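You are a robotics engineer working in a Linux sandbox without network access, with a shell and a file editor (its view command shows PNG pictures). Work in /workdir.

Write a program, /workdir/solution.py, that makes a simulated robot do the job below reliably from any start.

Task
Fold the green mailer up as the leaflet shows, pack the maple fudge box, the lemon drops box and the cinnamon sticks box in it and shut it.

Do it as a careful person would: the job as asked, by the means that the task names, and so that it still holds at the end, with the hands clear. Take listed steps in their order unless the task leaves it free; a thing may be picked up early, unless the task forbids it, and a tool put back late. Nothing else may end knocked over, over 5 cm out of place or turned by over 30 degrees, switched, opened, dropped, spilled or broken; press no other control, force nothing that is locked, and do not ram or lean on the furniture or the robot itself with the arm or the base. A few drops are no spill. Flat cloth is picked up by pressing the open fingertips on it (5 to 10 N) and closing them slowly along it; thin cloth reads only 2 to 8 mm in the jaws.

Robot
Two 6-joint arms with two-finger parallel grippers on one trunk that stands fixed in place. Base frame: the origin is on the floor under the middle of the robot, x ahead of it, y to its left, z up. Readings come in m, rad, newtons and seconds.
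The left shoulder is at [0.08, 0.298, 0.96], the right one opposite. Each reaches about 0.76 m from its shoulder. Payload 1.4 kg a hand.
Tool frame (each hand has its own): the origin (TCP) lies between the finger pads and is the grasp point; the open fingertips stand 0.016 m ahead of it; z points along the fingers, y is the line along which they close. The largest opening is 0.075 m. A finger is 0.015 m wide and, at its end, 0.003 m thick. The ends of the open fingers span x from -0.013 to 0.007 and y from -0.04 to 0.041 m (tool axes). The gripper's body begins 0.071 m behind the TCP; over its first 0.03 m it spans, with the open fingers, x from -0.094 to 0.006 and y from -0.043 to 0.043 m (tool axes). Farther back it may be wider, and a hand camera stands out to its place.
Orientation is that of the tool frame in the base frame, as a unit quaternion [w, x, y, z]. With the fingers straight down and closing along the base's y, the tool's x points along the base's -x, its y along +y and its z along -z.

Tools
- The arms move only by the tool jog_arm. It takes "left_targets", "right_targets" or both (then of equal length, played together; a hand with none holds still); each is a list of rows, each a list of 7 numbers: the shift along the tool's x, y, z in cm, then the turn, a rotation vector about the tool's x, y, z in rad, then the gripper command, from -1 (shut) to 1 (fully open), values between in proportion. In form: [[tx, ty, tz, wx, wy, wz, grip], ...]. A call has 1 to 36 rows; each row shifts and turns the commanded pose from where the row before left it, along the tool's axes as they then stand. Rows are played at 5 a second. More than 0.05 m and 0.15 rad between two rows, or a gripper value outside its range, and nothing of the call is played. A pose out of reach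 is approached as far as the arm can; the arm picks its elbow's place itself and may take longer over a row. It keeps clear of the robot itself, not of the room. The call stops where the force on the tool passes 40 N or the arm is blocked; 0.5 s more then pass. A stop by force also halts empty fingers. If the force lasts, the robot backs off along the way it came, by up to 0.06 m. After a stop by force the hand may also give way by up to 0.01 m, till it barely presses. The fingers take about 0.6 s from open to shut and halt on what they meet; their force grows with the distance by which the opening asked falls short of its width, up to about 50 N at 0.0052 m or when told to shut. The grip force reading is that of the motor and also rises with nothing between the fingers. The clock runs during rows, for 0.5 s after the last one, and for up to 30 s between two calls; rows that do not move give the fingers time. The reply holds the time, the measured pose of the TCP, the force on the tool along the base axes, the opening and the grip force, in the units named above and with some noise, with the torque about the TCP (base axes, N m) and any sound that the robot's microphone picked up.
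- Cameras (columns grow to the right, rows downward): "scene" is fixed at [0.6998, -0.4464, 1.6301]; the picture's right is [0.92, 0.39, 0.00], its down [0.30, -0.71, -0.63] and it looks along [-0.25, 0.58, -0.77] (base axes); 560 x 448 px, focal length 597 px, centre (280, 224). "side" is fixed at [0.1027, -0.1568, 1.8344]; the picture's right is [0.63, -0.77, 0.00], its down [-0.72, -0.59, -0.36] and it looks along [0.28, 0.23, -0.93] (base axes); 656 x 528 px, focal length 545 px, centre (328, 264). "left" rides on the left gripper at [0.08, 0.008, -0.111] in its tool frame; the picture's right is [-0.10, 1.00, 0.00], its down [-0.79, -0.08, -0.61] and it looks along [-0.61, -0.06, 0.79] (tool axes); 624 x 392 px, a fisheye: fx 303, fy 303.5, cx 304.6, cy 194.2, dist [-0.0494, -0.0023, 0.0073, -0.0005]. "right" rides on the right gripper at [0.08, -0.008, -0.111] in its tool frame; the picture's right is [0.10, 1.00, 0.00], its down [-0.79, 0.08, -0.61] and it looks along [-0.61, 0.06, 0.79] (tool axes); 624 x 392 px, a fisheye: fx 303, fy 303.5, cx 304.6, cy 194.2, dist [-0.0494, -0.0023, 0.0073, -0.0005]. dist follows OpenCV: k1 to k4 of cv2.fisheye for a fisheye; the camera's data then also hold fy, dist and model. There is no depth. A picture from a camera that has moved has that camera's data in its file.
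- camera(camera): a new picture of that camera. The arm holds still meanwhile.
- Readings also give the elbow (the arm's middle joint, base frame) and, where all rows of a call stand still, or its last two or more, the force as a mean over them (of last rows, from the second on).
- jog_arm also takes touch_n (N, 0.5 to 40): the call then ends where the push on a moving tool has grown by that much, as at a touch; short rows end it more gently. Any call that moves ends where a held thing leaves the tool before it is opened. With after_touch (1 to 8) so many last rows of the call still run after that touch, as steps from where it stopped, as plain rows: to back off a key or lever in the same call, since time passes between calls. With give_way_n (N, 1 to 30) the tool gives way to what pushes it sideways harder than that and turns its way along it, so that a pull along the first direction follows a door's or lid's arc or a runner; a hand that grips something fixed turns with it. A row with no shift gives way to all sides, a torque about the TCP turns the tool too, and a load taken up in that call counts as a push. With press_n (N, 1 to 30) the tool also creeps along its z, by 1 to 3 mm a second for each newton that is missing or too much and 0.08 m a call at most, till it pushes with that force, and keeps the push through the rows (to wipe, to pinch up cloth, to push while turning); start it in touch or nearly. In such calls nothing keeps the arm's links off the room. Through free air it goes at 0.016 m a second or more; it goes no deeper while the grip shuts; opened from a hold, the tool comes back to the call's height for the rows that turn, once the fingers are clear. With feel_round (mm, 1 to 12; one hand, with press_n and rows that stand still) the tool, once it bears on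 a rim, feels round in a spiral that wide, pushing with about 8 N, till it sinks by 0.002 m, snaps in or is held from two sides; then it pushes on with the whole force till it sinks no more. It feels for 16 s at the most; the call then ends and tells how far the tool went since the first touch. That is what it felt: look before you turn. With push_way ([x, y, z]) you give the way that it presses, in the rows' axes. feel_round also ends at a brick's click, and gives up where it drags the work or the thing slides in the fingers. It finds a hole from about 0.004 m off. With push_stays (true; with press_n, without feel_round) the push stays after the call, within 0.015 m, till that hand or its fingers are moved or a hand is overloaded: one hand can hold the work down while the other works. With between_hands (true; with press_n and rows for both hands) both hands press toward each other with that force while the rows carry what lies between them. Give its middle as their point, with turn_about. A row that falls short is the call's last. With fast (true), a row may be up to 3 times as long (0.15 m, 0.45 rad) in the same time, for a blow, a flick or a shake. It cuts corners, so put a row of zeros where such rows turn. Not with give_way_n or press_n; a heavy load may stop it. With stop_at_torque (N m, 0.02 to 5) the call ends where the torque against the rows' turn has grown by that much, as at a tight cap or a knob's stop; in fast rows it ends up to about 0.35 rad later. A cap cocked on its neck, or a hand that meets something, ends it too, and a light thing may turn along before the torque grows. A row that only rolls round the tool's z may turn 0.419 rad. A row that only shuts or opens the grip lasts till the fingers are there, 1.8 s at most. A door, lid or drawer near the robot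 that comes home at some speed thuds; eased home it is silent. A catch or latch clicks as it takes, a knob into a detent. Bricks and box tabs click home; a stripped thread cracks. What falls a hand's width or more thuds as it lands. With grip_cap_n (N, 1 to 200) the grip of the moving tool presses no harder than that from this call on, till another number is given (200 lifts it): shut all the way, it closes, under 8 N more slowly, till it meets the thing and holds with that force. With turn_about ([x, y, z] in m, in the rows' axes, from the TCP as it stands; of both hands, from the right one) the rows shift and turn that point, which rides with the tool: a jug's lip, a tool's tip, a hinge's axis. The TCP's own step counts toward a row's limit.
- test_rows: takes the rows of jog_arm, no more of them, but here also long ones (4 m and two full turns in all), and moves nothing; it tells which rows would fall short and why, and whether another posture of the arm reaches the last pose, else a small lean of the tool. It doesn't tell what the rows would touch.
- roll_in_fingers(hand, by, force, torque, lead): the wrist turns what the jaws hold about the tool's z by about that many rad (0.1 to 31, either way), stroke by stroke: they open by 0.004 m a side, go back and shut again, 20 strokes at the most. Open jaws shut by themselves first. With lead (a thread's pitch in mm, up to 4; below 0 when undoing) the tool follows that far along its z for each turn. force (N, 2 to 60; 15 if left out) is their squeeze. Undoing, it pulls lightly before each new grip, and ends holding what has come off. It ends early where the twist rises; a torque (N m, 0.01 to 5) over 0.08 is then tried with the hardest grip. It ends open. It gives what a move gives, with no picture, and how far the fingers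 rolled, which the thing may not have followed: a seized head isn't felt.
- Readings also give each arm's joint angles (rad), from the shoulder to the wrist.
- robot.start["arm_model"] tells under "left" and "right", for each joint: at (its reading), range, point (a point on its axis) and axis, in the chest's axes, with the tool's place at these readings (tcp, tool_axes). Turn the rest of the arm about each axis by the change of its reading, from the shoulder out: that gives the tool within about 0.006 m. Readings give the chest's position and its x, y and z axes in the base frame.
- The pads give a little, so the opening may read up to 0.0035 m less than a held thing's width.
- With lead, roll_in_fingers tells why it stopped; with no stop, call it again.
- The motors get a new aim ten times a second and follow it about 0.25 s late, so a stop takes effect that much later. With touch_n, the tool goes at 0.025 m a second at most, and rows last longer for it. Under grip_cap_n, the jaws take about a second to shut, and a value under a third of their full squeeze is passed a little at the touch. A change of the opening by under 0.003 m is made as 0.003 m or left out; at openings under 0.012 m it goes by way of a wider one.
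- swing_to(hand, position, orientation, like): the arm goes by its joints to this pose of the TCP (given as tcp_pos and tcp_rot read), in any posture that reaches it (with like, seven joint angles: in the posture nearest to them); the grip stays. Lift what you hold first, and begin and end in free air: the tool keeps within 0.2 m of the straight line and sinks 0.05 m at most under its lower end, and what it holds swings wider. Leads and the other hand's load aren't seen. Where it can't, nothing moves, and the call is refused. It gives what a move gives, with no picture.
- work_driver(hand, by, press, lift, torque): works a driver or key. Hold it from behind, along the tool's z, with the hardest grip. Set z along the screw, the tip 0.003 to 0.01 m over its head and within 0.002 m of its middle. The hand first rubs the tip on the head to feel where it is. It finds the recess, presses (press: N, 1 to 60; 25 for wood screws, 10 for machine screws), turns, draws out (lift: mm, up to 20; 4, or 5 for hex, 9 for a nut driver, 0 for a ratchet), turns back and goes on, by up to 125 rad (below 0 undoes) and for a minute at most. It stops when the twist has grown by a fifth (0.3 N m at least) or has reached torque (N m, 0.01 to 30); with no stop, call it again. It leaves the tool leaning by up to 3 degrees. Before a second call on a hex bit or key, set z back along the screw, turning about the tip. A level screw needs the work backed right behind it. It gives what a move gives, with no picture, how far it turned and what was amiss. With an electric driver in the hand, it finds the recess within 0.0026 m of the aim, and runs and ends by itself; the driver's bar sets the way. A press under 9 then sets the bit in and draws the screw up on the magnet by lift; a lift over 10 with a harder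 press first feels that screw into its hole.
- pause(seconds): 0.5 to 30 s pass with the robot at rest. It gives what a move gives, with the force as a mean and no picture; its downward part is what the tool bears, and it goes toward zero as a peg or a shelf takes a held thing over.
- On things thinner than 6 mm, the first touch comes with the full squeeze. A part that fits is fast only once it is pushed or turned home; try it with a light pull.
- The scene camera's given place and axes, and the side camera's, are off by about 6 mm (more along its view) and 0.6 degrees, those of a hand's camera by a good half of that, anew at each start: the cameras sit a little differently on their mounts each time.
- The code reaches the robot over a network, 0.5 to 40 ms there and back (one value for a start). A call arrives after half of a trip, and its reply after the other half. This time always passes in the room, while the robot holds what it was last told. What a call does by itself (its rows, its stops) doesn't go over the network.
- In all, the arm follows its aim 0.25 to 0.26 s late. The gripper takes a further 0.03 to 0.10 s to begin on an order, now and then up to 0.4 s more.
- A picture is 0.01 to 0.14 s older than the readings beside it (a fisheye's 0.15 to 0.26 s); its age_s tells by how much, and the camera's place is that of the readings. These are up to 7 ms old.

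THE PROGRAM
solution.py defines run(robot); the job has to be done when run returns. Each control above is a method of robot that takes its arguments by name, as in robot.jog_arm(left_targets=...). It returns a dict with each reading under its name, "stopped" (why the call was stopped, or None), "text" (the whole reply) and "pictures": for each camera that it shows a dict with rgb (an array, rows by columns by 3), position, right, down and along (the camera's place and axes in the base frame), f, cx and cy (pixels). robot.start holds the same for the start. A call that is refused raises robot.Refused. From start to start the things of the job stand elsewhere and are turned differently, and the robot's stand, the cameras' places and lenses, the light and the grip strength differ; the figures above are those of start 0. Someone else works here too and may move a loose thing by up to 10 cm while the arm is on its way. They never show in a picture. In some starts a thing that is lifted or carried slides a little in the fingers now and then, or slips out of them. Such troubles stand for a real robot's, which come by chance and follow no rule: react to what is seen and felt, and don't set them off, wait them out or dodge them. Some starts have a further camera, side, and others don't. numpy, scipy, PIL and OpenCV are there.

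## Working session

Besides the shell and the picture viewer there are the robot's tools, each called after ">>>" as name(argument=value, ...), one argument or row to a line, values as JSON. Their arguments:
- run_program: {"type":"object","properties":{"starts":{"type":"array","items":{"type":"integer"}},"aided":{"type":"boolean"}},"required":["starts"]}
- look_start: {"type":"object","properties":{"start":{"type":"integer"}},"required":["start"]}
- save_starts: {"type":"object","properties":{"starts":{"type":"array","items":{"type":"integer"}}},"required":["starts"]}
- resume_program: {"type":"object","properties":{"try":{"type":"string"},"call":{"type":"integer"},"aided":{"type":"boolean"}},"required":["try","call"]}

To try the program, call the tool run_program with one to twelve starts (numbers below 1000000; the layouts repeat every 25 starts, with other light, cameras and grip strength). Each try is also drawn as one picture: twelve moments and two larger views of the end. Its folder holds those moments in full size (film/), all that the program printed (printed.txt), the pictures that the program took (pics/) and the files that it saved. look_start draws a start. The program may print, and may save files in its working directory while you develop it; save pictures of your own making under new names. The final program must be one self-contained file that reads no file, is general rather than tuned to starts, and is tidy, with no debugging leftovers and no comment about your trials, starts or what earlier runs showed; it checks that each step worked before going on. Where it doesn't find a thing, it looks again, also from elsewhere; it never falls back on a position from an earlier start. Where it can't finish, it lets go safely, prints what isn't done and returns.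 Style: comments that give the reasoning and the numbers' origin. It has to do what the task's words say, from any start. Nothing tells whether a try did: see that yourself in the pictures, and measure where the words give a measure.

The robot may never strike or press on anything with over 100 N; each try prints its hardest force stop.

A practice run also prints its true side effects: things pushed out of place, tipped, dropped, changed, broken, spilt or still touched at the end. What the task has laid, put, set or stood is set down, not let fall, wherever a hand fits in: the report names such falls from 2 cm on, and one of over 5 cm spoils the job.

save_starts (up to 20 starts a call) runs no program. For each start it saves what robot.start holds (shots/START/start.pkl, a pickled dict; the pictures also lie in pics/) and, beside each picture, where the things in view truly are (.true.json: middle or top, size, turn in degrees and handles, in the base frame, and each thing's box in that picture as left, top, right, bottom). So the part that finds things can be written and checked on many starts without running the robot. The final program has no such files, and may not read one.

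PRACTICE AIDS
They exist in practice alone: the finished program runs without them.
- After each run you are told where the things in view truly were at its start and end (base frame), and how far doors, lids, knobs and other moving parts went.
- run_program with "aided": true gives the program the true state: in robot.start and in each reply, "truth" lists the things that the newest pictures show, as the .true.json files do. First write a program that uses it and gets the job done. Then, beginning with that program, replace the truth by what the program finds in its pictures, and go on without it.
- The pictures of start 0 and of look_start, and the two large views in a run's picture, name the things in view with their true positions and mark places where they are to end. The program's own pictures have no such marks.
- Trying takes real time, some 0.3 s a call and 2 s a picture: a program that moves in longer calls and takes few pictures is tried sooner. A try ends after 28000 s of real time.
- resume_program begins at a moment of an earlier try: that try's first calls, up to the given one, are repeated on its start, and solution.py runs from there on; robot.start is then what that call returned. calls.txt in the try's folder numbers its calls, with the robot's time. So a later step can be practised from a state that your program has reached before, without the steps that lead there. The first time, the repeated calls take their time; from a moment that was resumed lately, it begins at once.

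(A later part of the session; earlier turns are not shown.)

```bash
cd /workdir && cat src/k_folds.py
```

```text
# --------------------------------------------------- the folds, in their order
class Fold:
    """The work on one crease: its strokes, how they are played, the angles that they leave and the least that will do."""

    def __init__(self, name, least, act, jobs, result, holds=None, hands=HANDS, locks=False):
        self.name, self.least, self.act, self.jobs = name, least, act, jobs
        self.result, self.holds, self.hands, self.locks = result, holds, hands, locks

    def done(self, mailer):
        return mailer.angle(self.name) >= self.least


def strip_holds(m):
    return hold_jobs(m, -1) + hold_jobs(m, 1)


def strip_pinch(side):
    strip = [f'{part} {side}' for part in ('inner', 'top', 'outer')]
    return Fold(strip[0], 12, 'pinch', lambda m: pinch_jobs(m, strip[0], [(SIDES[side] * 171.5, 0)], (*strip, 'table')), {strip[0]: 22})


def both_ears(wall, angle):
    return {f'{wall} ear {side}': angle for side in SIDES}


def ear_folds(side, holds, hand):
    return [Fold(name, 78, 'push', lambda m, name=name: ear_jobs(m, name, 152), {name: 87}, holds, [hand])
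            for name in (f'back ear {side}', f'front ear {side}')]


def strip_fold(side, holds, hand):
    result = {f'outer {side}': 90, f'top {side}': 79, f'inner {side}': 101, f'front ear {side}': 90, f'back ear {side}': 90, 'front': 89, 'back': 89}
    return Fold(f'outer {side}', 85, 'roll_strip', lambda m: strip_jobs(m, side), result, holds, [hand], locks=True)


def wing_fold(side, hand):
    """Under 92 degrees, a wing comes down on top of the side wall."""
    return Fold('wing ' + side, 92, 'push', lambda m: wing_jobs(m, side, 158), {'wing ' + side: 98}, handle_jobs, [hand])


BESIDE_FRONT = ('front ear L', 'front ear R', 'outer L', 'outer R', 'floor', 'front', 'table')
BESIDE_BACK = ('back ear L', 'back ear R', 'wing L', 'wing R', 'outer L', 'outer R', 'back', 'table')
# A wall is first raised by an ear: there, both fingertips find an edge.
FRONT = [Fold('front', 12, 'pinch_ear', lambda m: pinch_jobs(m, 'front', [(-105, -55), (105, -55)], BESIDE_FRONT), {'front': 20}),
         Fold('front', 55, 'raise_front', lambda m: pinch_jobs(m, 'front', [(x, -57.5) for x in (-70, -30, 30, 70)], BESIDE_FRONT, True), {'front': 73})]
# The strips' ends are pinched up first, while nothing stands in the hand's way. Where a wall
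# is folded nearly flat, its ears meet the side strips and are bent back.
WALLS = [strip_pinch('L'), strip_pinch('R'),
         Fold('back', 12, 'pinch_ear', lambda m: pinch_jobs(m, 'back', [(-108, 55), (108, 55)], BESIDE_BACK), {'back': 19}),
         Fold('back', 50, 'swing', lambda m: back_jobs(m, 128), {'back': 66, 'lid': 0}, strip_holds),
         Fold('back', 84, 'swing_over', lambda m: lid_jobs(m, 154), {'back': 91, 'lid': -31, **both_ears('back', -39)}, strip_holds, ['left']),
         Fold('front', 84, 'push_over', lambda m: front_jobs(m, 155), {'front': 93, **both_ears('front', -37)}, strip_holds, ['left']),
         *ear_folds('L', strip_holds, 'left'),
         *(Fold(wall, 86, 'nudge', lambda m, wall=wall: nudge_jobs(m, wall), {wall: 91}, strip_holds, ['left']) for wall in ('back', 'front')),
         strip_fold('L', strip_holds, 'left')]
RIGHT_SIDE = [*ear_folds('R', side_wall_jobs, 'right'), strip_fold('R', side_wall_jobs, 'right')]
# The tuck flap is only half folded: its spring is what holds the lid shut.
LID = [Fold('tuck', 55, 'swing', lambda m: tuck_jobs(m, 118), {'tuck': 69, 'lid': -38}, handle_jobs),
       wing_fold('L', 'left'), wing_fold('R', 'right'),
       Fold('lid', 85, 'shut', shut_jobs, {'lid': 91, 'tuck': 90, 'wing L': 95, 'wing R': 95})]


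# ---------------------------------------------------------- where to work
def grid(step, yaws):
    shifts = np.arange(-0.24, 0.241, step)
    return np.array(list(itertools.product(shifts, shifts, yaws)))


def places_near(room, mailer, step, angle):
    """Free places for the mailer, and what it costs to go there. Turning the flat blank takes both hands."""
    moves = grid(step, np.arange(-88, 89, angle) * DEG)
    if mailer.flat():
        moves = np.vstack([grid(step / 3, [0]), moves[np.abs(np.abs(moves[:, 2]) - 32 * DEG) < 20 * DEG]])
    places = mailer.place + moves
    reach = np.min([np.linalg.norm(places[:, :2] - base[:2], axis=1) for base in BASE.values()], 0)
    places = places[(reach < 0.5) & (places[:, 0] > 0.2) & (np.linalg.norm(places[:, :2] - room.cleared[:2], axis=1) < 0.26)]
    places = np.vstack([mailer.place, places[room.fits(mailer, places) > min(0, room.fits(mailer, mailer.place[None])[0])]])
    moves = np.abs(places - mailer.place)
    return places, 0.01 * np.linalg.norm(moves * [1, 1, 0.15], axis=1) + 0.002 * moves.any(1) + 0.006 * mailer.flat() * (moves[:, 2] > 0)


def top_rank(room, jobs, hand, places):
    return np.max([job.rank(room, hand, places, care=0.6).max(1, initial=-1) for job in jobs], 0)


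def folding_places(room, mailer, folds):
    """Places at which all these folds can be made, the roomiest first."""
    places, cost = places_near(room, mailer, 0.02, 8)
    shape, tasks = mailer.placed(), []
    for fold in folds:
        tasks.append((fold.jobs(shape), fold.holds and fold.holds(shape), fold.hands))
        shape = shape.bent(fold.result)
    for jobs, _, hands in sorted(tasks, key=lambda task: sum(job.spare.size * len(job.steps) for job in task[0])):
        score = np.max([top_rank(room, jobs, hand, places) for hand in hands], 0)
        places, cost = (a[score > -1] for a in (places, cost + score.max(initial=0) - score))
    for place in places[np.argsort(cost)][:40]:
        if all(best_pair(room, jobs, holds, place, hands)[1] for jobs, holds, hands in tasks if holds):
            yield place


def packing_places(room, mailer, boxes):
    """Places at which the boxes still outside can be packed, with as few as can be put down on the way."""
    places, cost = places_near(room, mailer, 0.04, 22)
    transfers = [Transfer(mailer, box, level) for level, box in enumerate(boxes) if not box.packed]
    found = []
    for place, price in zip(places[np.argsort(cost)], np.sort(cost)):
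        if len(found) > 5 and price > min(total for total, _ in found):
            break
        for transfer in transfers[::-1]:
            price += transfer.price(room, mailer.placed(place))
            if price > 1:
                break
        else:
            found.append((price, place))
    for _, place in sorted(found, key=lambda pair: pair[0]):
        if all(transfer.plan(room, mailer.placed(place)) for transfer in transfers):
            yield place


def free_ways(room, mailer, goal):
    """Short and roomy ways for the mailer: straight, or a shift, the turn and another shift."""
    start = mailer.place
    spots = np.vstack([start[:2], goal[:2], (start + goal)[:2] / 2 + np.mgrid[-5:6, -5:6].reshape(2, -1).T * 0.02])
    need, found = min(-0.008, room.fits(mailer, start[None])[0] - 0.002), []    # on the way, the card may use up its margin
    for corners in [[start, goal]] + [[start, np.r_[spot, start[2]], np.r_[spot, goal[2]], goal] for spot in spots]:
        way = np.vstack([start] + [np.linspace(a, b, 1 + int(np.ceil(np.abs((b - a) / [0.012, 0.012, 0.06]).max())))[1:] for a, b in zip(corners, corners[1:])])
        if room.fits(mailer, way[::4]).min() > need and (spare := room.fits(mailer, way)).min() > need:
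            found.append((len(way) + 500 * np.maximum(0.01 - spare, 0).sum(), way))
    return [way for _, way in sorted(found, key=lambda pair: pair[0])[:4]]


def in_one_hand(room, jobs, way):
    """Grips that follow a way one after the other, each as far as it can."""
    ranks, legs, at = [(job, hand, job.rank(room, hand, way)) for job in jobs for hand in HANDS], [], 0
    while at < len(way) - 1:
        count, score, k, job, hand = max(((np.sum(worst > -1), worst[worst > -1].min(initial=1), k, job, hand) for job, hand, rank in ranks
                                          for k, worst in enumerate(np.minimum.accumulate(rank[at:]).T)), key=lambda found: found[:2])
        if count < 2:
            return None
        legs.append(([Stroke(job, hand, k, score, way[at])], way[at + 1:at + count]))
        at += count - 1
    return legs


def in_both_hands(room, jobs, way):
    """Card that one hand presses on the table does not turn along with it; two hands far apart do turn it."""
    def best(job, hand, rest=None):
        rank = job.rank(room, hand, way, rest).min(0)
        return Stroke(job, hand, rank.argmax(), rank.max(), way[0])
    pairs = []
    for first in (best(job, 'right') for job in jobs):
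        if first.score > -1:
            rest = first.bulk(way[::3])
            for job in jobs:
                lever = np.linalg.norm(job.steps[-1].point - first.steps[-1].point)
                if lever > 0.18 and (second := best(job, 'left', rest)).score > -1:
                    pairs.append((min(first.score, second.score) + 0.01 * lever, [first, second]))
    return [(max(pairs, key=lambda pair: pair[0])[1], way[1:])] if pairs else None


def plan_slide(room, mailer, goal):
    """The legs of the mailer's way to a place: the grips of each, and the places that it passes."""
    if np.all(goal == mailer.place):
        return []
    jobs = [job for job in handle_jobs(mailer.placed()) if len(job.kept)]
    plan = in_both_hands if mailer.flat() and goal[2] != mailer.yaw else in_one_hand
    return next(filter(None, (plan(room, jobs, way) for way in free_ways(room, mailer, goal) if jobs)), None)
```

```bash
cd /workdir && cat src/e_plan.py
```

```text
# ---------------------------------------------------------------- planning
# The trunk's plate, the two arm mounts and the mast: test_rows refuses poses within about
# 0.02 m of these boxes. The plate itself, as the pictures show it, is thicker; flat card fits under it.
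TRUNK = [((-0.1, -0.42, 0.81), (0.148, 0.42, 0.85)), ((0.01, 0.255, 0.85), (0.105, 0.345, 1.0)),
         ((0.01, -0.345, 0.85), (0.105, -0.255, 1.0)), ((-0.1, -0.05, 0.85), (0.04, 0.05, 1.8))]
PLATE = (-0.1, -0.44, 0.788), (0.152, 0.44, 0.862)
ROOMY = 0.012    # more spare room than this is no better


def finger_gap(local, opening):
    """Distance from points in tool axes to the nearer finger, below zero inside it."""
    depth = TIP - local[..., 2]
    out = np.abs(local[..., 1]) - opening / 2
    thick, back = (np.interp(depth, FIN[:, 0] / 1000, FIN[:, k] / 1000) for k in (1, 2))
    return np.max([-depth, depth - 0.085, local[..., 0] - 0.006, 0.72 * (back - local[..., 0]), -out, 0.95 * (out - thick)], 0)


def hand_room(p, R, opening, mailer, touch=()):
    """Spare room (m) between tool poses and the mailer or the table; what is meant to be touched counts as roomy."""
    centres, tips = p[:, None] + HAND_BALLS[:, :3] @ np.swapaxes(R, -1, -2), finger_points(p, R, opening)
    spare = [(centres[..., 2] - HAND_BALLS[:, 3]).min(-1) - TABLE - 0.004,
             tips[..., 2].min(-1) - TABLE + 0.014 * ('table' in touch)]
    rail = p[:, None] + RAIL_POINTS @ np.swapaxes(R, -1, -2)
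    spare.append(rail[..., 2].min(-1) - TABLE - 0.002)
    if mailer is not None:
        spare += [(mailer.gap(centres, PANELS) - HAND_BALLS[:, 3]).min(-1) - 0.002, mailer.gap(rail, PANELS).min(-1)]
        rims = mailer.rims()
        rims = rims[np.all((rims > rail.min((0, 1)) - 0.02) & (rims < rail.max((0, 1)) + 0.02), 1)]
        spare.append(box_gap((rims - p[:, None]) @ R, *RAIL).min(-1, initial=1))
        for names, grace in (([n for n in PANELS if n not in touch], 0), ([n for n in PANELS if n in touch], 0.014)):
            if names:
                rims = mailer.rims(names)
                rims = rims[np.all((rims > tips.min((0, 1)) - 0.02) & (rims < tips.max((0, 1)) + 0.02), 1)]
                spare.append(mailer.gap(tips, names).min(-1) + grace)
                spare.append(finger_gap((rims - p[:, None]) @ R, opening).min(-1, initial=1) + grace)
    return np.min(spare, 0)


class Room:
    """Everything but the mailer that an arm has to keep clear of."""

    def __init__(self):
        self.blocks = {}    # things on the table: origin, axes, low corner, high corner
        self.edges = []    # of the table: a point, and the way onto the table
        self.cleared = None    # where the flat blank lay at first: nothing else stands there

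    def with_mailer(self, mailer):
        """The room with the folded-up tray and each panel of its lid as further blocks."""
        room = copy.copy(self)
        room.blocks = {**self.blocks, 'tray': (mailer.origin, mailer.axes, -TRAY * [1, 1, 0], TRAY)}
        for name in SUBTREE['lid']:
            (R, t), corners = mailer.frames[name], PANELS[name].corners
            room.blocks[name] = t, R, corners.min(0) - 0.004, corners.max(0) + 0.004
        return room

    def without(self, name):
        room = copy.copy(self)
        room.blocks = {key: block for key, block in self.blocks.items() if key != name}
        return room

    def free_spots(self, box):
        """Places on the table where a box can be put aside, the nearest to it first."""
        grid = np.array(list(itertools.product(np.arange(-0.21, 0.22, 0.03), np.arange(-0.12, 0.28, 0.03), [0])))
        spots = np.array([[x, y, yaw * DEG] for x, y, _ in to_room(self.cleared, grid) for yaw in range(-90, 90, 30)])
        points = to_room(spots[:, None], box.points + TABLE * Z)
        spots = spots[(self.gap(points).min(1) > 0.03) & (self.inland(points).min(1) > 0.02)]
        return spots[np.argsort(np.linalg.norm(spots[:, :2] - box.place[:2], axis=1), kind='stable')]

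    def gap(self, points, guard=0.0):
        gaps = [box_gap(points, low, high) - guard for low, high in TRUNK] + [box_gap(points, *PLATE)]
        gaps += [box_gap(points, low, high, origin, axes) for origin, axes, low, high in self.blocks.values()]
        return np.min(gaps, 0)

    def least_gap(self, places, points):
        """The least gap of some points of the mailer at each place; a tenth of them tell where all are needed."""
        gap = self.gap(to_room(places[:, None], points[::10])).min(-1, initial=1)
        near = (gap > 0) & (gap < 0.045)
        gap[near] = self.gap(to_room(places[near, None], points)).min(-1, initial=1)
        return gap

    def inland(self, points):
        """How far points lie from the table's edges."""
        return np.min([(points - point) @ way for point, way in self.edges], 0)

    def fits(self, mailer, places):
        """Spare room (m) of the mailer at each place: off everything else, its floor on the table."""
        own = mailer.placed()
        rims, floor = (to_room(places[:, None], own.rims(names)[::3]) for names in (PANELS, ['floor']))
        return np.minimum(self.gap(rims).min(-1) - 0.008, self.inland(floor).min(-1))

    def clearance(self, hand, q, opening, rest=None, mailer=None, place=np.zeros(3), guard=0.018, table=TABLE):
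        """Spare room (m) of each joint vector. The mailer counts for the links only: hand_room has the hand."""
        p, R, _, _ = forward(hand, q)
        centres, radii = arm_balls(hand, q)
        tips = hand_corners(p, R, opening)
        points, size = np.concatenate([centres, tips], -2), np.r_[radii + 0.004, np.zeros(tips.shape[-2])]
        gap = self.gap(points, guard) - size
        gap[..., len(radii) - 2:len(radii)] = 1    # the upper arm stands on its mount
        spare = [0.12 * (joint_room(q) - 0.03), (centres[..., 2] - radii).min(-1) - table - 0.004, gap.min(-1)]
        if rest is not None:
            gaps = cdist(points.reshape(-1, 3), rest[0]) - rest[1]
            spare.append((gaps.min(-1).reshape(gap.shape) - size).min(-1) - 0.018)
        if mailer is not None:
            links = slice(len(HAND_BALLS), None)
            local = (centres[:, links] - (place * [1, 1, 0])[..., None, :]) @ axes_of(place)
            spare.append((mailer.gap(local, PANELS) - radii[links]).min(-1) - 0.006)
        return np.min(spare, 0)


def arm_bulk(hand, q, opening):
    """An arm as an obstacle for the other one."""
    centres, radii = arm_balls(hand, q)
    p, R, _, _ = forward(hand, q)
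    fins = np.array([[x, s * (opening * 500 + y), z] for s in (1, -1)
                     for x, y, z in ((-2, 2, 8), (-6, 4, -10), (-8, 6, -30), (-30, 6, -30), (-8, 10, -55), (-45, 10, -55), (-80, 10, -60))])
    return np.vstack([centres, p + fins @ R.T / 1000]), np.r_[radii, [0.008, 0.012, 0.015, 0.015, 0.018, 0.018, 0.018] * 2]


def apart(a, b):
    """The gap between two sets of balls."""
    return (cdist(a[0], b[0]) - a[1][:, None] - b[1]).min()


def spread(along, most, rolls=24, step=10):
    """Tool orientations whose fingers point within so many degrees of a direction."""
    first = tool_axes(along, np.cross(along, [0.6, 0.48, 0.64]))
    out = []
    for lean in np.arange(0, most + 1, step) * DEG:
        for way in np.linspace(0, 2 * np.pi, max(1, round(2 * np.pi * np.sin(lean) / (step * DEG))), endpoint=False):
            out.append(first @ turn(lean * np.array([np.cos(way), np.sin(way), 0])))
    spins = np.array([turn(2 * np.pi * k / rolls * Z) for k in range(rolls)])
    return (np.array(out)[:, None] @ spins).reshape(-1, 3, 3)


def family(close, leans, tilts, along=-Z):
    """Orientations that close along a direction, either way round: leant about it, then tilted toward it."""
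    side = unit(np.cross(close, along))
    return np.array([turn(side * tilt * DEG) @ turn(close * lean * DEG) @ tool_axes(along, way * close)
                     for way in (1, -1) for lean in leans for tilt in tilts])


def axes_of(place):
    c, s = np.cos(place[..., 2, None]), np.sin(place[..., 2, None])
    return np.stack([c * X + s * Y, c * Y - s * X, Z + 0 * c], -1)


def to_room(place, p, R=None):
    """From the frame of something that stands at x, y and yaw to the base frame."""
    place = np.asarray(place, float)
    axes = axes_of(place)
    p = (axes @ p[..., None])[..., 0] + place * [1, 1, 0]
    return p if R is None else (p, axes @ R)


class Step:
    """One waypoint of a stroke: where a point of the tool is to be, for an orientation yet to be chosen.

    A tool point's y counts in half openings, so that it rides on a finger. With against, the
    fingers stand back from the point as far as their shape needs to just touch that panel.
    """

    def __init__(self, point, opening, mailer, touch=(), against=None, swing=np.eye(3),
                 force=0 * Z, torque=0 * Z, shut=False, back=0.0, aside=0 * Z):
        self.point, self.opening, self.mailer, self.touch, self.against = point, opening, mailer, touch, against
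        self.swing, self.force, self.torque, self.shut, self.back, self.aside = swing, force, torque, shut, back, aside

    def but(self, **changes):
        return Step(**{**vars(self), **changes})

    def pose(self, R, tip):
        R = self.swing @ R
        p = self.point - (R @ (tip * [1, self.opening / 2, 1])[..., None])[..., 0]
        if self.against is None:
            return p - self.back * R[..., 2] + self.aside, R
        panel, axes, origin = self.against
        away = unit(np.maximum(-axes[:, 2], [-1, -1, 0]) + 1e-6 * axes @ panel.way)
        walls, limits = np.vstack([panel.normals, -Z]), np.r_[panel.limits, CARD / 2]
        rate, shift = walls @ (away @ axes) + 1e-9, 0
        for side in (1, -1) if self.opening < 0.005 else (tip[..., 1, None, None],):
            points = p[..., None, :] + (FINGER_EDGES + self.opening / 2 * Y) * (X + side * Y + Z) @ np.swapaxes(R, -1, -2)
            ends = (limits - (points - origin) @ axes @ walls.T) / rate
            leave, enter = ends[..., rate > 0].min(-1), ends[..., rate < 0].max(-1, initial=-1)
            shift = np.maximum(shift, np.where(enter < leave, leave, 0).max(-1))
        return p + shift[..., None] * away - self.back * R[..., 2] + self.aside, R


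class Job:
    """A stroke in the mailer's own frame, with those hand orientations that fit the mailer's shape."""

    def __init__(self, steps, options, tips, cost=0, tip_first=()):
        tips, cost = np.broadcast_to(tips, (len(options), 3)), cost + np.zeros(len(options))
        for step in tip_first:    # here the fingertip itself should push, not the finger's side
            p, R = step.pose(options, tips)
            cost = cost + 0.5 * np.linalg.norm(p + (R @ (tips * [1, step.opening / 2, 1])[..., None])[..., 0] - step.point, axis=1)
        alive, spare = np.flatnonzero(cost < 0.012), np.full(len(options), ROOMY)
        for step in steps[::-1]:
            if len(alive):
                spare[alive] = np.minimum(spare[alive], hand_room(*step.pose(options[alive], tips[alive]), step.opening, step.mailer, step.touch))
                alive = alive[spare[alive] > 0]
        self.kept, self.offered = alive, len(options)
        self.steps, self.options, self.tips, self.cost, self.spare = steps, options[alive], tips[alive], cost[alive], spare[alive]
        self.poses = [step.pose(self.options, self.tips) for step in steps]

    def swept(self):
        """Points 0.008 m apart on the way of the card's moving edges."""
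        states = [step.mailer.state for step in self.steps if step.mailer]
        way = [state for a, b in zip(states, states[1:]) for state in np.linspace(a, b, 2 + int(np.abs(b - a).max() / 0.08))]
        rims = np.array([Mailer(state).rims() for state in way] or [np.zeros((0, 3))])
        points = rims[:, np.linalg.norm(rims - rims[0], axis=2).max(0) > 0.01].reshape(-1, 3)
        return points[np.unique(np.round(points / 0.008), axis=0, return_index=True)[1]]

    def rank(self, room, hand, places, rest=None, care=0.0):
        """For each place of the mailer and each orientation: the spare room less the cost, or -1 where it does not fit.

        With care, the arm's room counts for more than that of the fingers, which is the same at all places."""
        shape = places.shape[:-1] + self.spare.shape
        at, k = (index.ravel() for index in np.indices((places.size // 3, len(self.spare))))
        places, spare, score = places.reshape(-1, 3)[at], np.full(len(k), ROOMY), np.full(len(k), -1.0)
        alive = np.arange(len(k))
        for thorough, (step, (p, R)) in itertools.product((False, True), list(zip(self.steps, self.poses))):
            if len(alive):
                q = inverse(hand, *to_room(places[alive], p[k[alive]], R[k[alive]]))
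                left = 0.12 * (joint_room(q) - 0.03)
                if thorough:
                    left = room.clearance(hand, q, step.opening, rest, step.mailer, places[alive], 0.02)
                if thorough and step.force.any():    # a push is asked for as a pose beyond the true one, and the trunk's guard goes by that
                    aim = np.clip(q + step.force[2] * jacobian(hand, q)[:, 2] / STIFFNESS, Q_LOW + 0.2, Q_HIGH - 0.2)
                    left = np.minimum(left, Room().clearance(hand, aim, step.opening, guard=0.02, table=0))
                if step.force.any():    # fingers press only where the table is
                    for side in (-0.5, 0.5):
                        tip = step.point + side * step.opening * R[k[alive], :, 1] * (self.tips[k[alive], 1:2] == 0)
                        left = np.minimum(left, room.inland(to_room(places[alive], tip)) - 0.008)
                spare[alive] = np.minimum(spare[alive], left)
                alive = alive[spare[alive] > 0]
        _, first, same = np.unique(at[alive], return_index=True, return_inverse=True)
        spare[alive] = np.minimum(spare[alive], room.least_gap(places[alive[first]], self.swept)[same] - 0.004)
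        alive = alive[spare[alive] > 0]
        score[alive] = np.minimum(spare[alive], self.spare[k[alive]]) - self.cost[k[alive]] - care * (ROOMY - spare[alive])
        return score.reshape(shape)


def offered_ranks(job, room, hand, places):
    """A job's ranks in the order of the orientations that it was offered."""
    score = np.full(places.shape[:-1] + (job.offered,), -1.0)
    score[..., job.kept] = job.rank(room, hand, places)
    return score


class Stroke:
    """A job, with the hand and the orientation chosen for it."""

    def __init__(self, job, hand, k, score, place):
        self.job, self.hand, self.score, self.place = job, hand, score, place
        self.steps, self.R, self.tip = job.steps, job.options[k], job.tips[k]
        self.shift = np.zeros(3)    # corrects for where the arm was found to be
        self.press = PINCH_PRESS    # the most that a pinch may press with

    def pose(self, step):
        return to_room(self.place, *step.pose(self.R, self.tip))

    def joints(self, step):
        return inverse(self.hand, *self.pose(step))

    def bulk(self, places=None):
        """What the other arm has to keep clear of meanwhile, also where the stroke takes the mailer along."""
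        card = to_room(self.place, self.job.swept[::5])
        parts = [arm_bulk(self.hand, inverse(self.hand, *to_room(place, *step.pose(self.R, self.tip))), step.opening)
                 for place in ([self.place] if places is None else places) for step in self.steps] + [(card, np.full(len(card), -0.012))]
        return np.vstack([centres for centres, _ in parts]), np.concatenate([radii for _, radii in parts])


def best_strokes(room, jobs, hand, place, rest=None, count=1):
    found = []
    for job in jobs:
        score = job.rank(room, hand, place, rest)
        found += [Stroke(job, hand, k, score[k], place) for k in np.argsort(-score)[:count] if score[k] > -1]
    return sorted(found, key=lambda stroke: -stroke.score)[:count]


def best_pair(room, jobs, holds, place, hands=HANDS, tries=4):
    """The best stroke for a working hand and, if holds are given, for the hand that holds the mailer meanwhile."""
    best = (-1, None, None)
    for hand in hands:
        for work in best_strokes(room, jobs, hand, place, None, tries if holds else 1):
            if work.score <= best[0]:
                break
            for hold in best_strokes(room, holds, other(hand), place, work.bulk()) if holds else [None]:
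                score = min(work.score, hold.score if hold else 1)
                if score > best[0]:
                    best = score, work, hold
    return best


PARK = {'left': np.array([0.9, -0.25, 1.65, 1.3, 0, 0]), 'right': np.array([-0.9, -0.25, 1.65, 1.3, 0, 0])}


def route(room, hand, start, goal, opening, mailer, rest, load=None):
    """A way between two postures through free air, as joint vectors; by other postures where the straight one is blocked."""
    def leg(a, b, step=0.05):
        n = max(1, int(np.ceil(np.abs((b - a) * [1.2, 1.2, 1, 0.8, 0.8, 0.6]).max() / step)))
        return a + (b - a) * np.arange(1, n + 1)[:, None] / n

    def spare(q):
        p, R, _, _ = forward(hand, q)
        gaps = [room.clearance(hand, q, opening, rest, mailer), hand_room(p, R, opening, mailer)]
        if load is not None:
            points = p[:, None] + load @ np.swapaxes(R, -1, -2)
            gaps += [gap.min(-1) - 0.005 for gap in (room.gap(points), mailer.gap(points, PANELS), points[..., 2] - TABLE)]
        return np.min(gaps, 0)
    ends = spare(np.array([start, goal]))

    def clear(a, b):
        q = leg(a, b, 0.03)
        # near its two ends a way may be as tight as they are
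        need = np.minimum(0.018, np.min([e - 0.003 + 0.04 * np.abs(q - x).max(1) for e, x in zip(ends, (start, goal))], 0))
        return np.all(spare(q[::5]) > need[::5]) and np.all(spare(q) > need)
    if clear(start, goal):
        return leg(start, goal, 0.075)
    rng = np.random.default_rng(0)
    trees = [{(): start}, {(): goal}]
    for k in range(1500):
        grow, meet = trees[k % 2], trees[1 - k % 2]
        base = start + (goal - start) * rng.uniform(-0.1, 1.1)
        lift = np.array([0, -1, -0.1, 0.5, 0, 0]) * rng.uniform(0, 0.9)
        q = np.clip(base + lift + rng.normal(0, min(0.5, 0.12 + k / 500), 6), Q_LOW + 0.2, Q_HIGH - 0.2)
        key = min(grow, key=lambda n: np.abs(grow[n] - q).sum())
        q = grow[key] + (q - grow[key]) * min(1, rng.uniform(0.3, 1.5) / np.abs(q - grow[key]).max())
        if not clear(grow[key], q):
            continue
        key += (k,)
        grow[key] = q
        near = min(meet, key=lambda n: np.abs(meet[n] - q).sum())
        if clear(q, meet[near]):
            way = [grow[key[:i]] for i in range(len(key) + 1)] + [meet[near[:i]] for i in range(len(near), -1, -1)]
            way, short = way[::-1] if k % 2 else way, [start]
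            while len(way) > 1:
                way = way[next(i for i in range(len(way) - 1, 0, -1) if i == 1 or clear(way[0], way[i])):]
                short.append(way[0])
            return np.vstack([leg(a, b, 0.075) for a, b in zip(short, short[1:])])
    raise Failed(f'no free way for the {hand} arm')
```

```bash
cd /workdir && cat src/g_act.py src/m_hands.py
```

```text
# ------------------------------------------------------------------ acting
class Worker(Body):
    """Moves the arms through the room and plays planned strokes."""

    def __init__(self, robot):
        super().__init__(robot)
        self.room, self.eyes = Room(), Tracker(self.arms)
        self.cameras = list(robot.start['pictures'])
        self.holder = None    # the stroke by which a hand holds the mailer

    @property
    def mailer(self):
        return self.eyes.mailer

    def bulk(self, hand):
        return arm_bulk(hand, self.arms[hand].joints(), self.arms[hand].width)

    def free_hands(self):
        return [other(self.holder.hand)] if self.holder else HANDS

    def travel(self, hand, q, opening=None):
        arm = self.arms[hand]
        opening = arm.opening if opening is None else opening
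        for _ in range(3):    # where a row falls short, the way is planned anew from there
            if arm.lost:
                self.recover(hand)
            way = route(self.room, hand, inverse(hand, *arm.wanted), q, max(opening, arm.width), self.mailer, self.bulk(other(hand)), arm.carried)
            arm.trim = np.zeros(6)
            went = self.play({hand: [(*forward(hand, x)[:2], opening, NO_FORCE) for x in way]})
            if self.stopped:
                raise Failed(f'the {hand} arm was stopped on its way')
            if np.linalg.norm(arm.pose()[0] - arm.wanted[0]) < 0.04 if went else np.abs(arm.joints() - q).max() < 0.08:
                return
            arm.lost |= went
        raise Failed(f'the {hand} arm has not arrived')

    def park(self, hand):
        if np.abs(self.arms[hand].q_read - PARK[hand]).max() > 0.2:
            self.travel(hand, PARK[hand])

    def begin(self, stroke):
        """Brings the hand to the first step of a stroke; the other arm makes way if it has to."""
        hand, first = stroke.hand, stroke.steps[0]
        if not self.holder and apart(stroke.bulk(), self.bulk(other(hand))) < 0.06:
            self.park(other(hand))
        self.travel(hand, stroke.joints(first), 0.0 if first.shut else first.opening)

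    def path(self, stroke, steps, pace, least=1, evenly=False):
        arm, path, axes = self.arms[stroke.hand], [], turn(stroke.place[2] * Z)
        for step in steps:
            p, R = stroke.pose(step)
            force = axes @ step.force
            wrench = np.r_[force, np.cross(to_room(stroke.place, step.point) - p, force) + axes @ step.torque]
            path += arm.line(p + stroke.shift, R, 0.0 if step.shut else step.opening, wrench, pace, least, path[-1] if path else None, evenly)
        return path

    def follow(self, stroke, steps, pace=0.008, least=1, **options):
        return self.play({stroke.hand: self.path(stroke, steps, pace, least)}, **options)

    def allowed(self, stroke, steps):
        """Whether the robot would play these steps in full. A push is asked for as a pose that may lie too near the trunk."""
        arm = copy.copy(self.arms[stroke.hand])
        rows = [row for waypoint in self.path(stroke, steps, 1) for row in arm.rows(*waypoint)]
        return stroke.hand + ' hand would fall short' not in self.robot.test_rows(**{stroke.hand + '_targets': rows[:36]})

    def miss(self, stroke, step):
        """How far the stroke's tool point is from where a step has it, in the base frame."""
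        tip = stroke.tip * [1, step.opening / 2, 1]
        (p0, R0), (p1, R1) = self.arms[stroke.hand].pose(), stroke.pose(step)
        return p1 + R1 @ tip - p0 - R0 @ tip

    def settle(self, stroke, step, within=0.002):
        """Brings the tool point home in free air, against the joints' friction."""
        for _ in range(5):
            self.follow(stroke, [step, step])    # the wrist takes a moment longer to come to rest
            if np.linalg.norm(self.miss(stroke, step) + stroke.shift) < within:
                break
            self.arms[stroke.hand].correct(0.6)

    def track(self, stroke, steps, pace=0.006, rows=2, most=1.0, **options):
        """Follows steps in short calls, making up after each for what the load held the arm back."""
        path = self.path(stroke, steps, pace, 1, True)
        for k in range(0, len(path), rows):
            # card that gives way between the jaws counts as a lost load, which is no reason to give up
            if not self.play({stroke.hand: path[k:k + rows]}, **options) and 'held thing' not in str(self.stopped):
                return False
            self.arms[stroke.hand].correct(0.6, most)
        return True

    def advance(self, stroke, arc, most=1.0, lag=1.0, **options):
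        """Follows a stroke's own steps under load. A hand that is stopped, or held back too far, backs out the way it came."""
        for step in arc:
            went = self.track(stroke, [step], 0.008, most=most, **options)
            self.note('arc', stroke, step)
            if not went or np.linalg.norm(self.miss(stroke, step) + stroke.shift) > lag:
                passed = stroke.steps[:stroke.steps.index(step)]
                nearest = np.argmin([np.linalg.norm(self.miss(stroke, s)) for s in passed])
                self.arms[stroke.hand].trim = np.zeros(6)
                self.follow(stroke, [s.but(force=0 * Z, torque=0 * Z) for s in passed[max(nearest, 1)::-1]], least=2)
                raise Failed('the hand was held up')

    def views(self, cameras):
        if set(cameras) & set(HANDS):
            self.wait(0.5)    # a hand camera's picture is up to 0.26 s old
        self.eyes.follow_arms()
        return [View(name, self.picture(name), self.arms, self.eyes.state) for name in cameras if name in self.cameras]

    def view_from(self, hands, target, distances, aim=0.3, slant=0.0):
        """Brings a hand's camera to look at a point, so many rad beyond its own fingertips. Gives that hand, if any has room."""
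        options = np.tile(spread(-Z, 50, 12, 12), (len(distances), 1, 1))
        sight = turn([0, aim, 0]) @ unit(-LENS * [1, 0, 1])
        tips = LENS * [1, 0, 1] + np.repeat(distances, len(options) // len(distances))[:, None] * sight
        step, strokes = Step(target, FULL_OPEN, self.mailer), []
        for hand in hands:
            effort = 0.0005 * np.abs(inverse(hand, *step.pose(options, tips)) - self.arms[hand].q_read).sum(1)
            job = Job([step], options, tips, effort + slant * (1 + (options @ sight)[:, 2]))
            strokes += best_strokes(self.room, [job], hand, np.zeros(3), self.bulk(other(hand)) if self.holder else None)
        for stroke in sorted(strokes, key=lambda s: -s.score):
            try:
                self.begin(stroke)
                return stroke.hand
            except Failed as trouble:
                print(f'While taking the camera round: {trouble}.')
        return None

    def note(self, *a):    #D
        pass    #D


# --------------------------------------------------------------- handiwork
class Hands(Watcher):
    """How each kind of stroke is played."""

    def grab(self, stroke, force=None):
        """Takes hold of the mailer: by a wall, or by pressing flat card on the table."""
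        *before, down = stroke.steps
        self.take(stroke)
        if down.shut:
            self.settle(stroke, before[0].but(point=0.75 * before[0].point + 0.25 * down.point), 0.003)
            self.follow(stroke, before[1:], 0.015)
            self.settle(stroke, before[1])
            self.follow(stroke, [down.but(force=0 * Z)], least=6, grip_cap_n=30)
            most = min(6, most_press(stroke.hand, stroke.joints(down)))
        else:
            self.follow(stroke, [down.but(force=0 * Z, point=down.point + 0.012 * Z)])
            self.settle(stroke, down.but(force=0 * Z, point=down.point + 0.012 * Z), 0.003)
            self.follow(stroke, [down.but(force=0 * Z, point=down.point - 0.002 * Z)])
            q = stroke.joints(down)
            most = min(24, 1.4 * most_press(stroke.hand, q), 2.6 / wrist_lever(stroke.hand, q))    # over 2.6 N m, the wrist counts as blocked
            self.eyes.flatten(down.point)
        self.holder = stroke
        for share in (1, 0.7):
            stroke.shift = -self.miss(stroke, down)
            if self.follow(stroke, [down.but(force=-share * (most if force is None else force) * Z)], least=4):
                break
        self.note('hold', stroke, down)
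        if self.arms[stroke.hand].width > WALL + 0.004 if down.shut else abs(self.miss(stroke, down)[2]) > 0.01:
            self.release()
            raise Failed('the hand has not got hold of the mailer')

    def release(self):
        if self.holder:
            stroke, self.holder = self.holder, None
            *before, down = stroke.steps
            if down.shut:
                self.leave_wall(stroke, down)
            else:
                self.follow(stroke, [down.but(force=0 * Z), *before], least=2)
                self.eyes.unflatten()

    def leave_wall(self, stroke, at):
        arm = self.arms[stroke.hand]
        arm.trim, stroke.shift = np.zeros(6), -self.miss(stroke, at)
        self.follow(stroke, [at.but(force=0 * Z, against=None)], least=2)
        p, R = arm.wanted
        self.move(stroke.hand, p, R, 0.032, least=4)
        self.move(stroke.hand, p + (TABLE + 0.125 - p[2]) * Z, step=0.02)

    def slide(self, strokes, places):
        """Moves the mailer over the table, by a wall or under the pressing fingertips of one hand or both."""
        steps = {}
        try:
            for stroke in strokes:
                down = stroke.steps[-1]
                self.grab(stroke, 0 if down.shut else 10)
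                steps[stroke] = down.but(force=0 * Z, point=down.point + 0.002 * Z) if down.shut else down.but(force=-10 * Z)

            def go(places):
                paths = {stroke.hand: [] for stroke in steps}
                for place, (stroke, step) in itertools.product(places, steps.items()):
                    stroke.place = place
                    paths[stroke.hand] += self.path(stroke, [step], 1)[-1:]
                return self.play(paths)
            went = go([*places, places[-1]])
            for _ in range(6):    # friction holds the soft arms back
                misses = {stroke: self.miss(stroke, step) * [1, 1, 0] for stroke, step in steps.items()}
                if not went or max(map(np.linalg.norm, misses.values())) < 0.003:
                    break
                for stroke, miss in misses.items():
                    stroke.shift = stroke.shift + 0.8 * miss
                went = go([places[-1]] * 2)
            for stroke, step in steps.items():    #D
                self.note('slid', stroke, step)    #D
            self.eyes.moved_to(places[-1] - np.mean([self.miss(*pair) for pair in steps.items()], 0) * [1, 1, 0])
        finally:
            for stroke in steps:
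                self.holder, stroke.shift = stroke, -self.miss(stroke, stroke.steps[-1])
                self.release()

    def pinch_edge(self, stroke):
        """Sets one fingertip on the crease and shuts the other on the panel's edge."""
        wide = self.rolled(stroke, 0, FULL_OPEN, 0)
        hover = wide.but(point=wide.point + 0.008 * Z)
        self.take(stroke)
        self.settle(stroke, hover)
        self.aim(stroke)
        self.settle(stroke, hover)
        for _ in range(4):    # friction leads the tip astray on its way down, but alike each time
            self.follow(stroke, [hover, wide.but(point=wide.point - 0.003 * Z)], 0.003)
            self.note('touch', stroke, wide)
            astray = self.miss(stroke, wide) * [1, 1, 0]
            if np.linalg.norm(astray) < 0.002:
                break
            stroke.shift = stroke.shift + 0.7 * astray
        stroke.shift = -self.miss(stroke, wide)
        pushes = ((0, PINCH_PRESS, -0.9), (8, PINCH_PRESS, 0.1), (18, 14, 0.1), (28, 10, 0.1), (PINCH_ROLL, 10, 0.1))
        while stroke.press > 10 and not self.allowed(stroke, [self.rolled(stroke, a, 0.07, *push) for a, *push in pushes]):
            stroke.press -= 2
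        print('press', stroke.press)    #D
        # a torque sets the outer tip on the table for certain, which tells what level is; a smaller one keeps it there
        self.follow(stroke, [self.rolled(stroke, 0, FULL_OPEN, PINCH_PRESS, -0.9)] * 2, least=2)
        hinge, axes = unit(turn_of(stroke.steps[2].swing)), axes_of(stroke.place)
        felt = turn_of(axes.T @ self.arms[stroke.hand].pose()[1] @ stroke.R.T) @ hinge
        print('felt', round(felt / DEG, 1))    #D
        stroke.R = turn(np.clip(felt, -0.07, 0.07) * hinge) @ stroke.R
        stroke.shift = -self.miss(stroke, wide)
        pressed = self.rolled(stroke, 0, FULL_OPEN, PINCH_PRESS, -0.3)
        self.follow(stroke, [pressed], least=2)
        self.follow(stroke, [pressed.but(shut=True)], least=7, grip_cap_n=9)

    def rolled(self, stroke, angle, opening, force, torque=0.0, shut=False):
        """The pinch step with the hand rolled about the crease."""
        hinge = unit(turn_of(stroke.steps[2].swing))
        return stroke.steps[1].but(opening=opening, swing=turn(angle * DEG * hinge), force=-min(force, stroke.press) * Z, torque=torque * hinge, shut=shut)

    def roll(self, stroke, press, squeeze, least):
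        """Rolls the pinched panel up, slowly at first, and holds it there while its crease sets."""
        arm = self.arms[stroke.hand]
        self.note('shut', stroke, self.rolled(stroke, 0, arm.width, 0))
        stroke.shift = -self.miss(stroke, self.rolled(stroke, 0, arm.width, 0))
        arc = [self.rolled(stroke, a, arm.width, np.interp(a, [8, 28], [press, 10]), 0.1, True)
               for a in np.arange(2, PINCH_ROLL + 1, 2)]
        for part, cap in ((arc[:4], 9), (arc[4:8], squeeze), (arc[8:16], squeeze), (arc[16:], squeeze), (arc[-1:] * 20, squeeze)):
            self.follow(stroke, part, grip_cap_n=cap)
            self.note('rolled', stroke, part[-1])
            if arm.width < least:
                stroke.shift = -self.miss(stroke, part[-1])
                opened = part[-1].but(force=0 * Z, torque=0 * Z, shut=False, opening=0.04)
                self.follow(stroke, [opened, opened.but(point=opened.point + 0.04 * Z)], 0.015, 3, grip_cap_n=200)
                raise Failed('the edge has slipped out of the pinch')

    def pinch(self, stroke, squeeze=9):
        self.pinch_edge(stroke)
        self.roll(stroke, PINCH_PRESS, squeeze, 0.045)
        self.follow(stroke, [self.rolled(stroke, PINCH_ROLL, FULL_OPEN, 0)], least=3, grip_cap_n=200)
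        self.follow(stroke, stroke.steps[-1:])

    def pinch_ear(self, stroke):
        self.pinch(stroke, 18)    # the ear has to lift its wall, and the back one the whole lid

    def raise_front(self, stroke):
        """Pinches and rolls until the wall stands so steep that the shutting jaws slide it up and take it by its faces; then folds it over."""
        arm, (*_, over, away) = self.arms[stroke.hand], stroke.steps
        self.pinch_edge(stroke)
        for _ in range(4):
            self.roll(stroke, 14, 9, CARD / 2)
            width = arm.width
            slope = np.arccos(min(1, width / 0.069)) / DEG    # of the panel in the jaws
            back, wide = kept(slope + PINCH_ROLL) - slope, min(FULL_OPEN, width + 0.008)
            self.follow(stroke, [self.rolled(stroke, a, width, 10, shut=True) for a in np.linspace(PINCH_ROLL, back, 6)])
            self.follow(stroke, [self.rolled(stroke, back, wide, 10), self.rolled(stroke, 0, wide, 10, 0.1)], least=3)
            goal = arm.width
            while 0 < goal and arm.width < goal + 0.004:
                goal = max(0.0, arm.width - 0.012)
                self.follow(stroke, [self.rolled(stroke, 0, o, 12, 0.1) for o in (arm.width / 2 + goal / 2, goal, goal)])
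            if arm.width < CARD / 2:
                break
            if arm.width < 0.008:
                upright, *arc = (self.rolled(stroke, a, CARD, 8, shut=True).but(point=over.point) for a in np.linspace(0, OVER_ROLL, 5))
                self.note('faces', stroke, upright)
                stroke.shift = -self.miss(stroke, upright)
                self.follow(stroke, arc, least=2)
                self.wait(4)
                self.note('over', stroke, over)
                self.follow(stroke, [*arc[-2::-1], upright])
                break
        self.follow(stroke, [away.but(back=0, opening=max(away.opening, min(FULL_OPEN, arm.width + 0.01)))], least=4, grip_cap_n=200)
        self.follow(stroke, [away.but(opening=arm.opening)], 0.02)

    def bear(self, stroke, arc, most):
        """Follows an arc under load and holds its end for as long as a crease takes to set."""
        arm = self.arms[stroke.hand]
        free = arm.trim
        self.advance(stroke, arc, most)
        for k in range(8):
            self.track(stroke, arc[-1:], most=most)
            self.wait(0.5)
            if k >= 3 and np.linalg.norm(self.miss(stroke, arc[-1])) < 0.004:
                break
        self.note(f'peak{k}', stroke, arc[-1])
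        self.wait(2)
        arm.trim = free

    def push(self, stroke, most=1.5):
        _, start, *arc, ease, rest, end, away = stroke.steps
        self.take(stroke)
        self.settle(stroke, start, 0.003)
        self.bear(stroke, arc, most)
        self.follow(stroke, [ease, rest, end])
        self.follow(stroke, [away], 0.02)

    def swing(self, stroke, most=1.0):
        _, start, grip, *arc, ease, rest, opened, away = stroke.steps
        self.take(stroke)
        self.settle(stroke, start, 0.003)
        self.follow(stroke, [grip], least=5, grip_cap_n=200)
        self.note('grip', stroke, grip)
        self.bear(stroke, arc, most)
        self.follow(stroke, [ease, rest])
        self.follow(stroke, [opened, away], least=4)

    def push_over(self, stroke):
        self.push(stroke, 2.5)    # near flat, a wall takes about 0.9 N m

    def swing_over(self, stroke):
        self.swing(stroke, 2.5)

    def nudge(self, stroke):
        _, start, *arc, end, away = stroke.steps
        self.take(stroke)
        self.settle(stroke, start, 0.003)
        self.advance(stroke, arc)
        self.note('nudged', stroke, arc[-1])
        self.follow(stroke, [end, away], 0.012)

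    def roll_strip(self, stroke):
        """Rolls a side strip up over the ears and presses it home."""
        _, down, start, *arc, _ = stroke.steps
        arm = self.arms[stroke.hand]
        self.take(stroke)
        self.follow(stroke, [start])
        if down.force.any():    # the gap under the strip is narrow, so the height is taken from the table itself
            self.follow(stroke, [down], least=4)
            stroke.shift = (finger_points(*arm.pose(), arm.width)[:, 2].min() - TABLE) * Z
            print('table', stroke.shift[2].round(4))    #D
        self.settle(stroke, start)
        held = self.arms[self.holder.hand].pose()[0]
        for part, seconds in ((arc[:3], 0.5), (arc[3:7], 3), (arc[7:10], 0.5), (arc[10:], 0.5)):
            stroke.shift[:2] = (self.arms[self.holder.hand].pose()[0] - held)[:2]    # the holding arm gives way, and the mailer with it
            self.advance(stroke, part, grip_cap_n=40)
            self.wait(seconds)
        shut, tries = arc[-1].but(shut=True), 3
        for _ in range(8):    # the inner wall's edge may catch on the floor; each squeeze gets it further
            self.follow(stroke, [shut], least=6, grip_cap_n=40)
            self.note('shut', stroke, shut)
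            tries -= arm.width < WALL + 0.002
            if arm.width < WALL - 0.004 or arm.width < WALL + 0.002 and (self.latch(stroke, shut) or not tries):
                break
            arm.trim = np.zeros(6)
            self.follow(stroke, [arc[-3].but(point=arc[-3].point - 0.008 * Z)], least=5)
            self.track(stroke, arc[-2:], 0.008, grip_cap_n=40)
        self.leave_wall(stroke, shut)

    def latch(self, stroke, shut):
        """Sliding down the wall in a light grip, the inner finger drags the two tabs into their slots; each clicks."""
        goal = self.clicks + 2
        self.follow(stroke, [shut.but(shut=False, opening=WALL + 0.006)], least=3)
        self.follow(stroke, [shut], least=7, grip_cap_n=14)
        for depth in np.arange(0.006, 0.028, 0.003):
            if self.clicks >= goal or not self.track(stroke, [shut.but(point=shut.point - depth * Z, force=-4 * Z)], most=2):
                break
        self.note(f'down{depth*1000:.0f} clicks {self.clicks-goal+2} g {self.reply[stroke.hand+"_grip_force"]}', stroke, shut)
        return self.clicks >= goal

    def shut(self, stroke):
        _, start, *arc, away = stroke.steps
        arm = self.arms[stroke.hand]
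        self.take(stroke)
        self.settle(stroke, start, 0.003)
        free = arm.trim
        self.advance(stroke, arc, lag=0.02)
        self.wait(4)
        self.note('pressed', stroke, arc[-1])
        arm.trim = free
        self.follow(stroke, [away])

    def lift_box(self, stroke, box):
        above, low = stroke.steps
        arm = self.arms[stroke.hand]
        self.begin(stroke)
        self.aim_at(box, stroke)
        self.settle(stroke, low.but(point=low.point + 0.02 * Z))
        self.follow(stroke, [low.but(point=low.point - (GRIP_HEIGHT + 0.003) * Z, force=-2 * Z)], 0.004)
        self.note('touch', stroke, low)
        stroke.shift = (finger_points(*arm.pose(), arm.width)[:, 2].min() - box.bottom) * Z
        print('    height', round(stroke.shift[2] * 1000))    #D
        if stroke.shift[2] > 0.7 * BOX_HEIGHT:
            self.follow(stroke, [above], 0.012)
            raise Failed('a finger has come down on it')
        self.settle(stroke, low)
        self.follow(stroke, [low.but(shut=True)], least=6, grip_cap_n=20)
        self.note('shut', stroke, low)
        held = abs(arm.width - box.width) < 0.006
        self.follow(stroke, [low.but(shut=held)] * (1 if held else 3) + [above.but(shut=held)], 0.012)
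        self.holds(arm, box)
        arm.carried = box.points @ stroke.R + stroke.tip
        del self.room.blocks[box.name]

    def holds(self, arm, box):
        if abs(arm.width - box.width) > 0.006:
            raise Failed('it is not in the jaws')

    def unload(self, stroke, box):
        """After trouble, a box that is still in the jaws goes back to where this stroke took it."""
        arm = self.arms[stroke.hand]
        if arm.carried is None:
            return
        try:
            self.holds(arm, box)
            stroke.shift = np.zeros(3)
            self.set_box(stroke, box)
        except Failed as trouble:
            print(f'While putting the {box.name} box back: {trouble}.')
            box.place = np.r_[arm.pose()[0][:2], box.place[2]]
            if abs(arm.width - box.width) < 0.006:
                self.lower_load(stroke.hand)
            arm.carried = None

    def set_box(self, stroke, box):
        arm, free = self.arms[stroke.hand], stroke.steps
        *above, low = stroke.steps = [step.but(shut=True) for step in free]
        self.begin(stroke)
        if low.mailer:
            self.aim(stroke)
        self.settle(stroke, above[0])
        self.holds(arm, box)
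        self.track(stroke, [*above[1:], low.but(point=low.point + 0.006 * Z)], 0.01, 3)
        self.follow(stroke, [low.but(point=low.point - 0.004 * Z, force=-2 * Z)], 0.004, 3)
        self.note('down', stroke, low)
        stroke.shift, arm.trim, arm.carried = -self.miss(stroke, low), np.zeros(6), None
        self.follow(stroke, [low], least=2)
        self.follow(stroke, [free[-1]], least=4)
        self.follow(stroke, free[-2::-1], 0.012)
        self.put(box, np.r_[to_room(stroke.place, low.point)[:2], stroke.place[2]])

    def lower_load(self, hand):
        """Sets a box that is still in the jaws down on whatever lies under it."""
        arm = self.arms[hand]
        if arm.carried is not None:
            p, R = arm.pose()
            self.move(hand, p + (TABLE - (p + arm.carried @ R.T)[:, 2].min()) * Z, R, step=0.005, touch_n=6)
            self.move(hand, opening=FULL_OPEN, least=4)
            self.move(hand, p + 0.02 * Z, R, step=0.01)
            arm.carried = None
```

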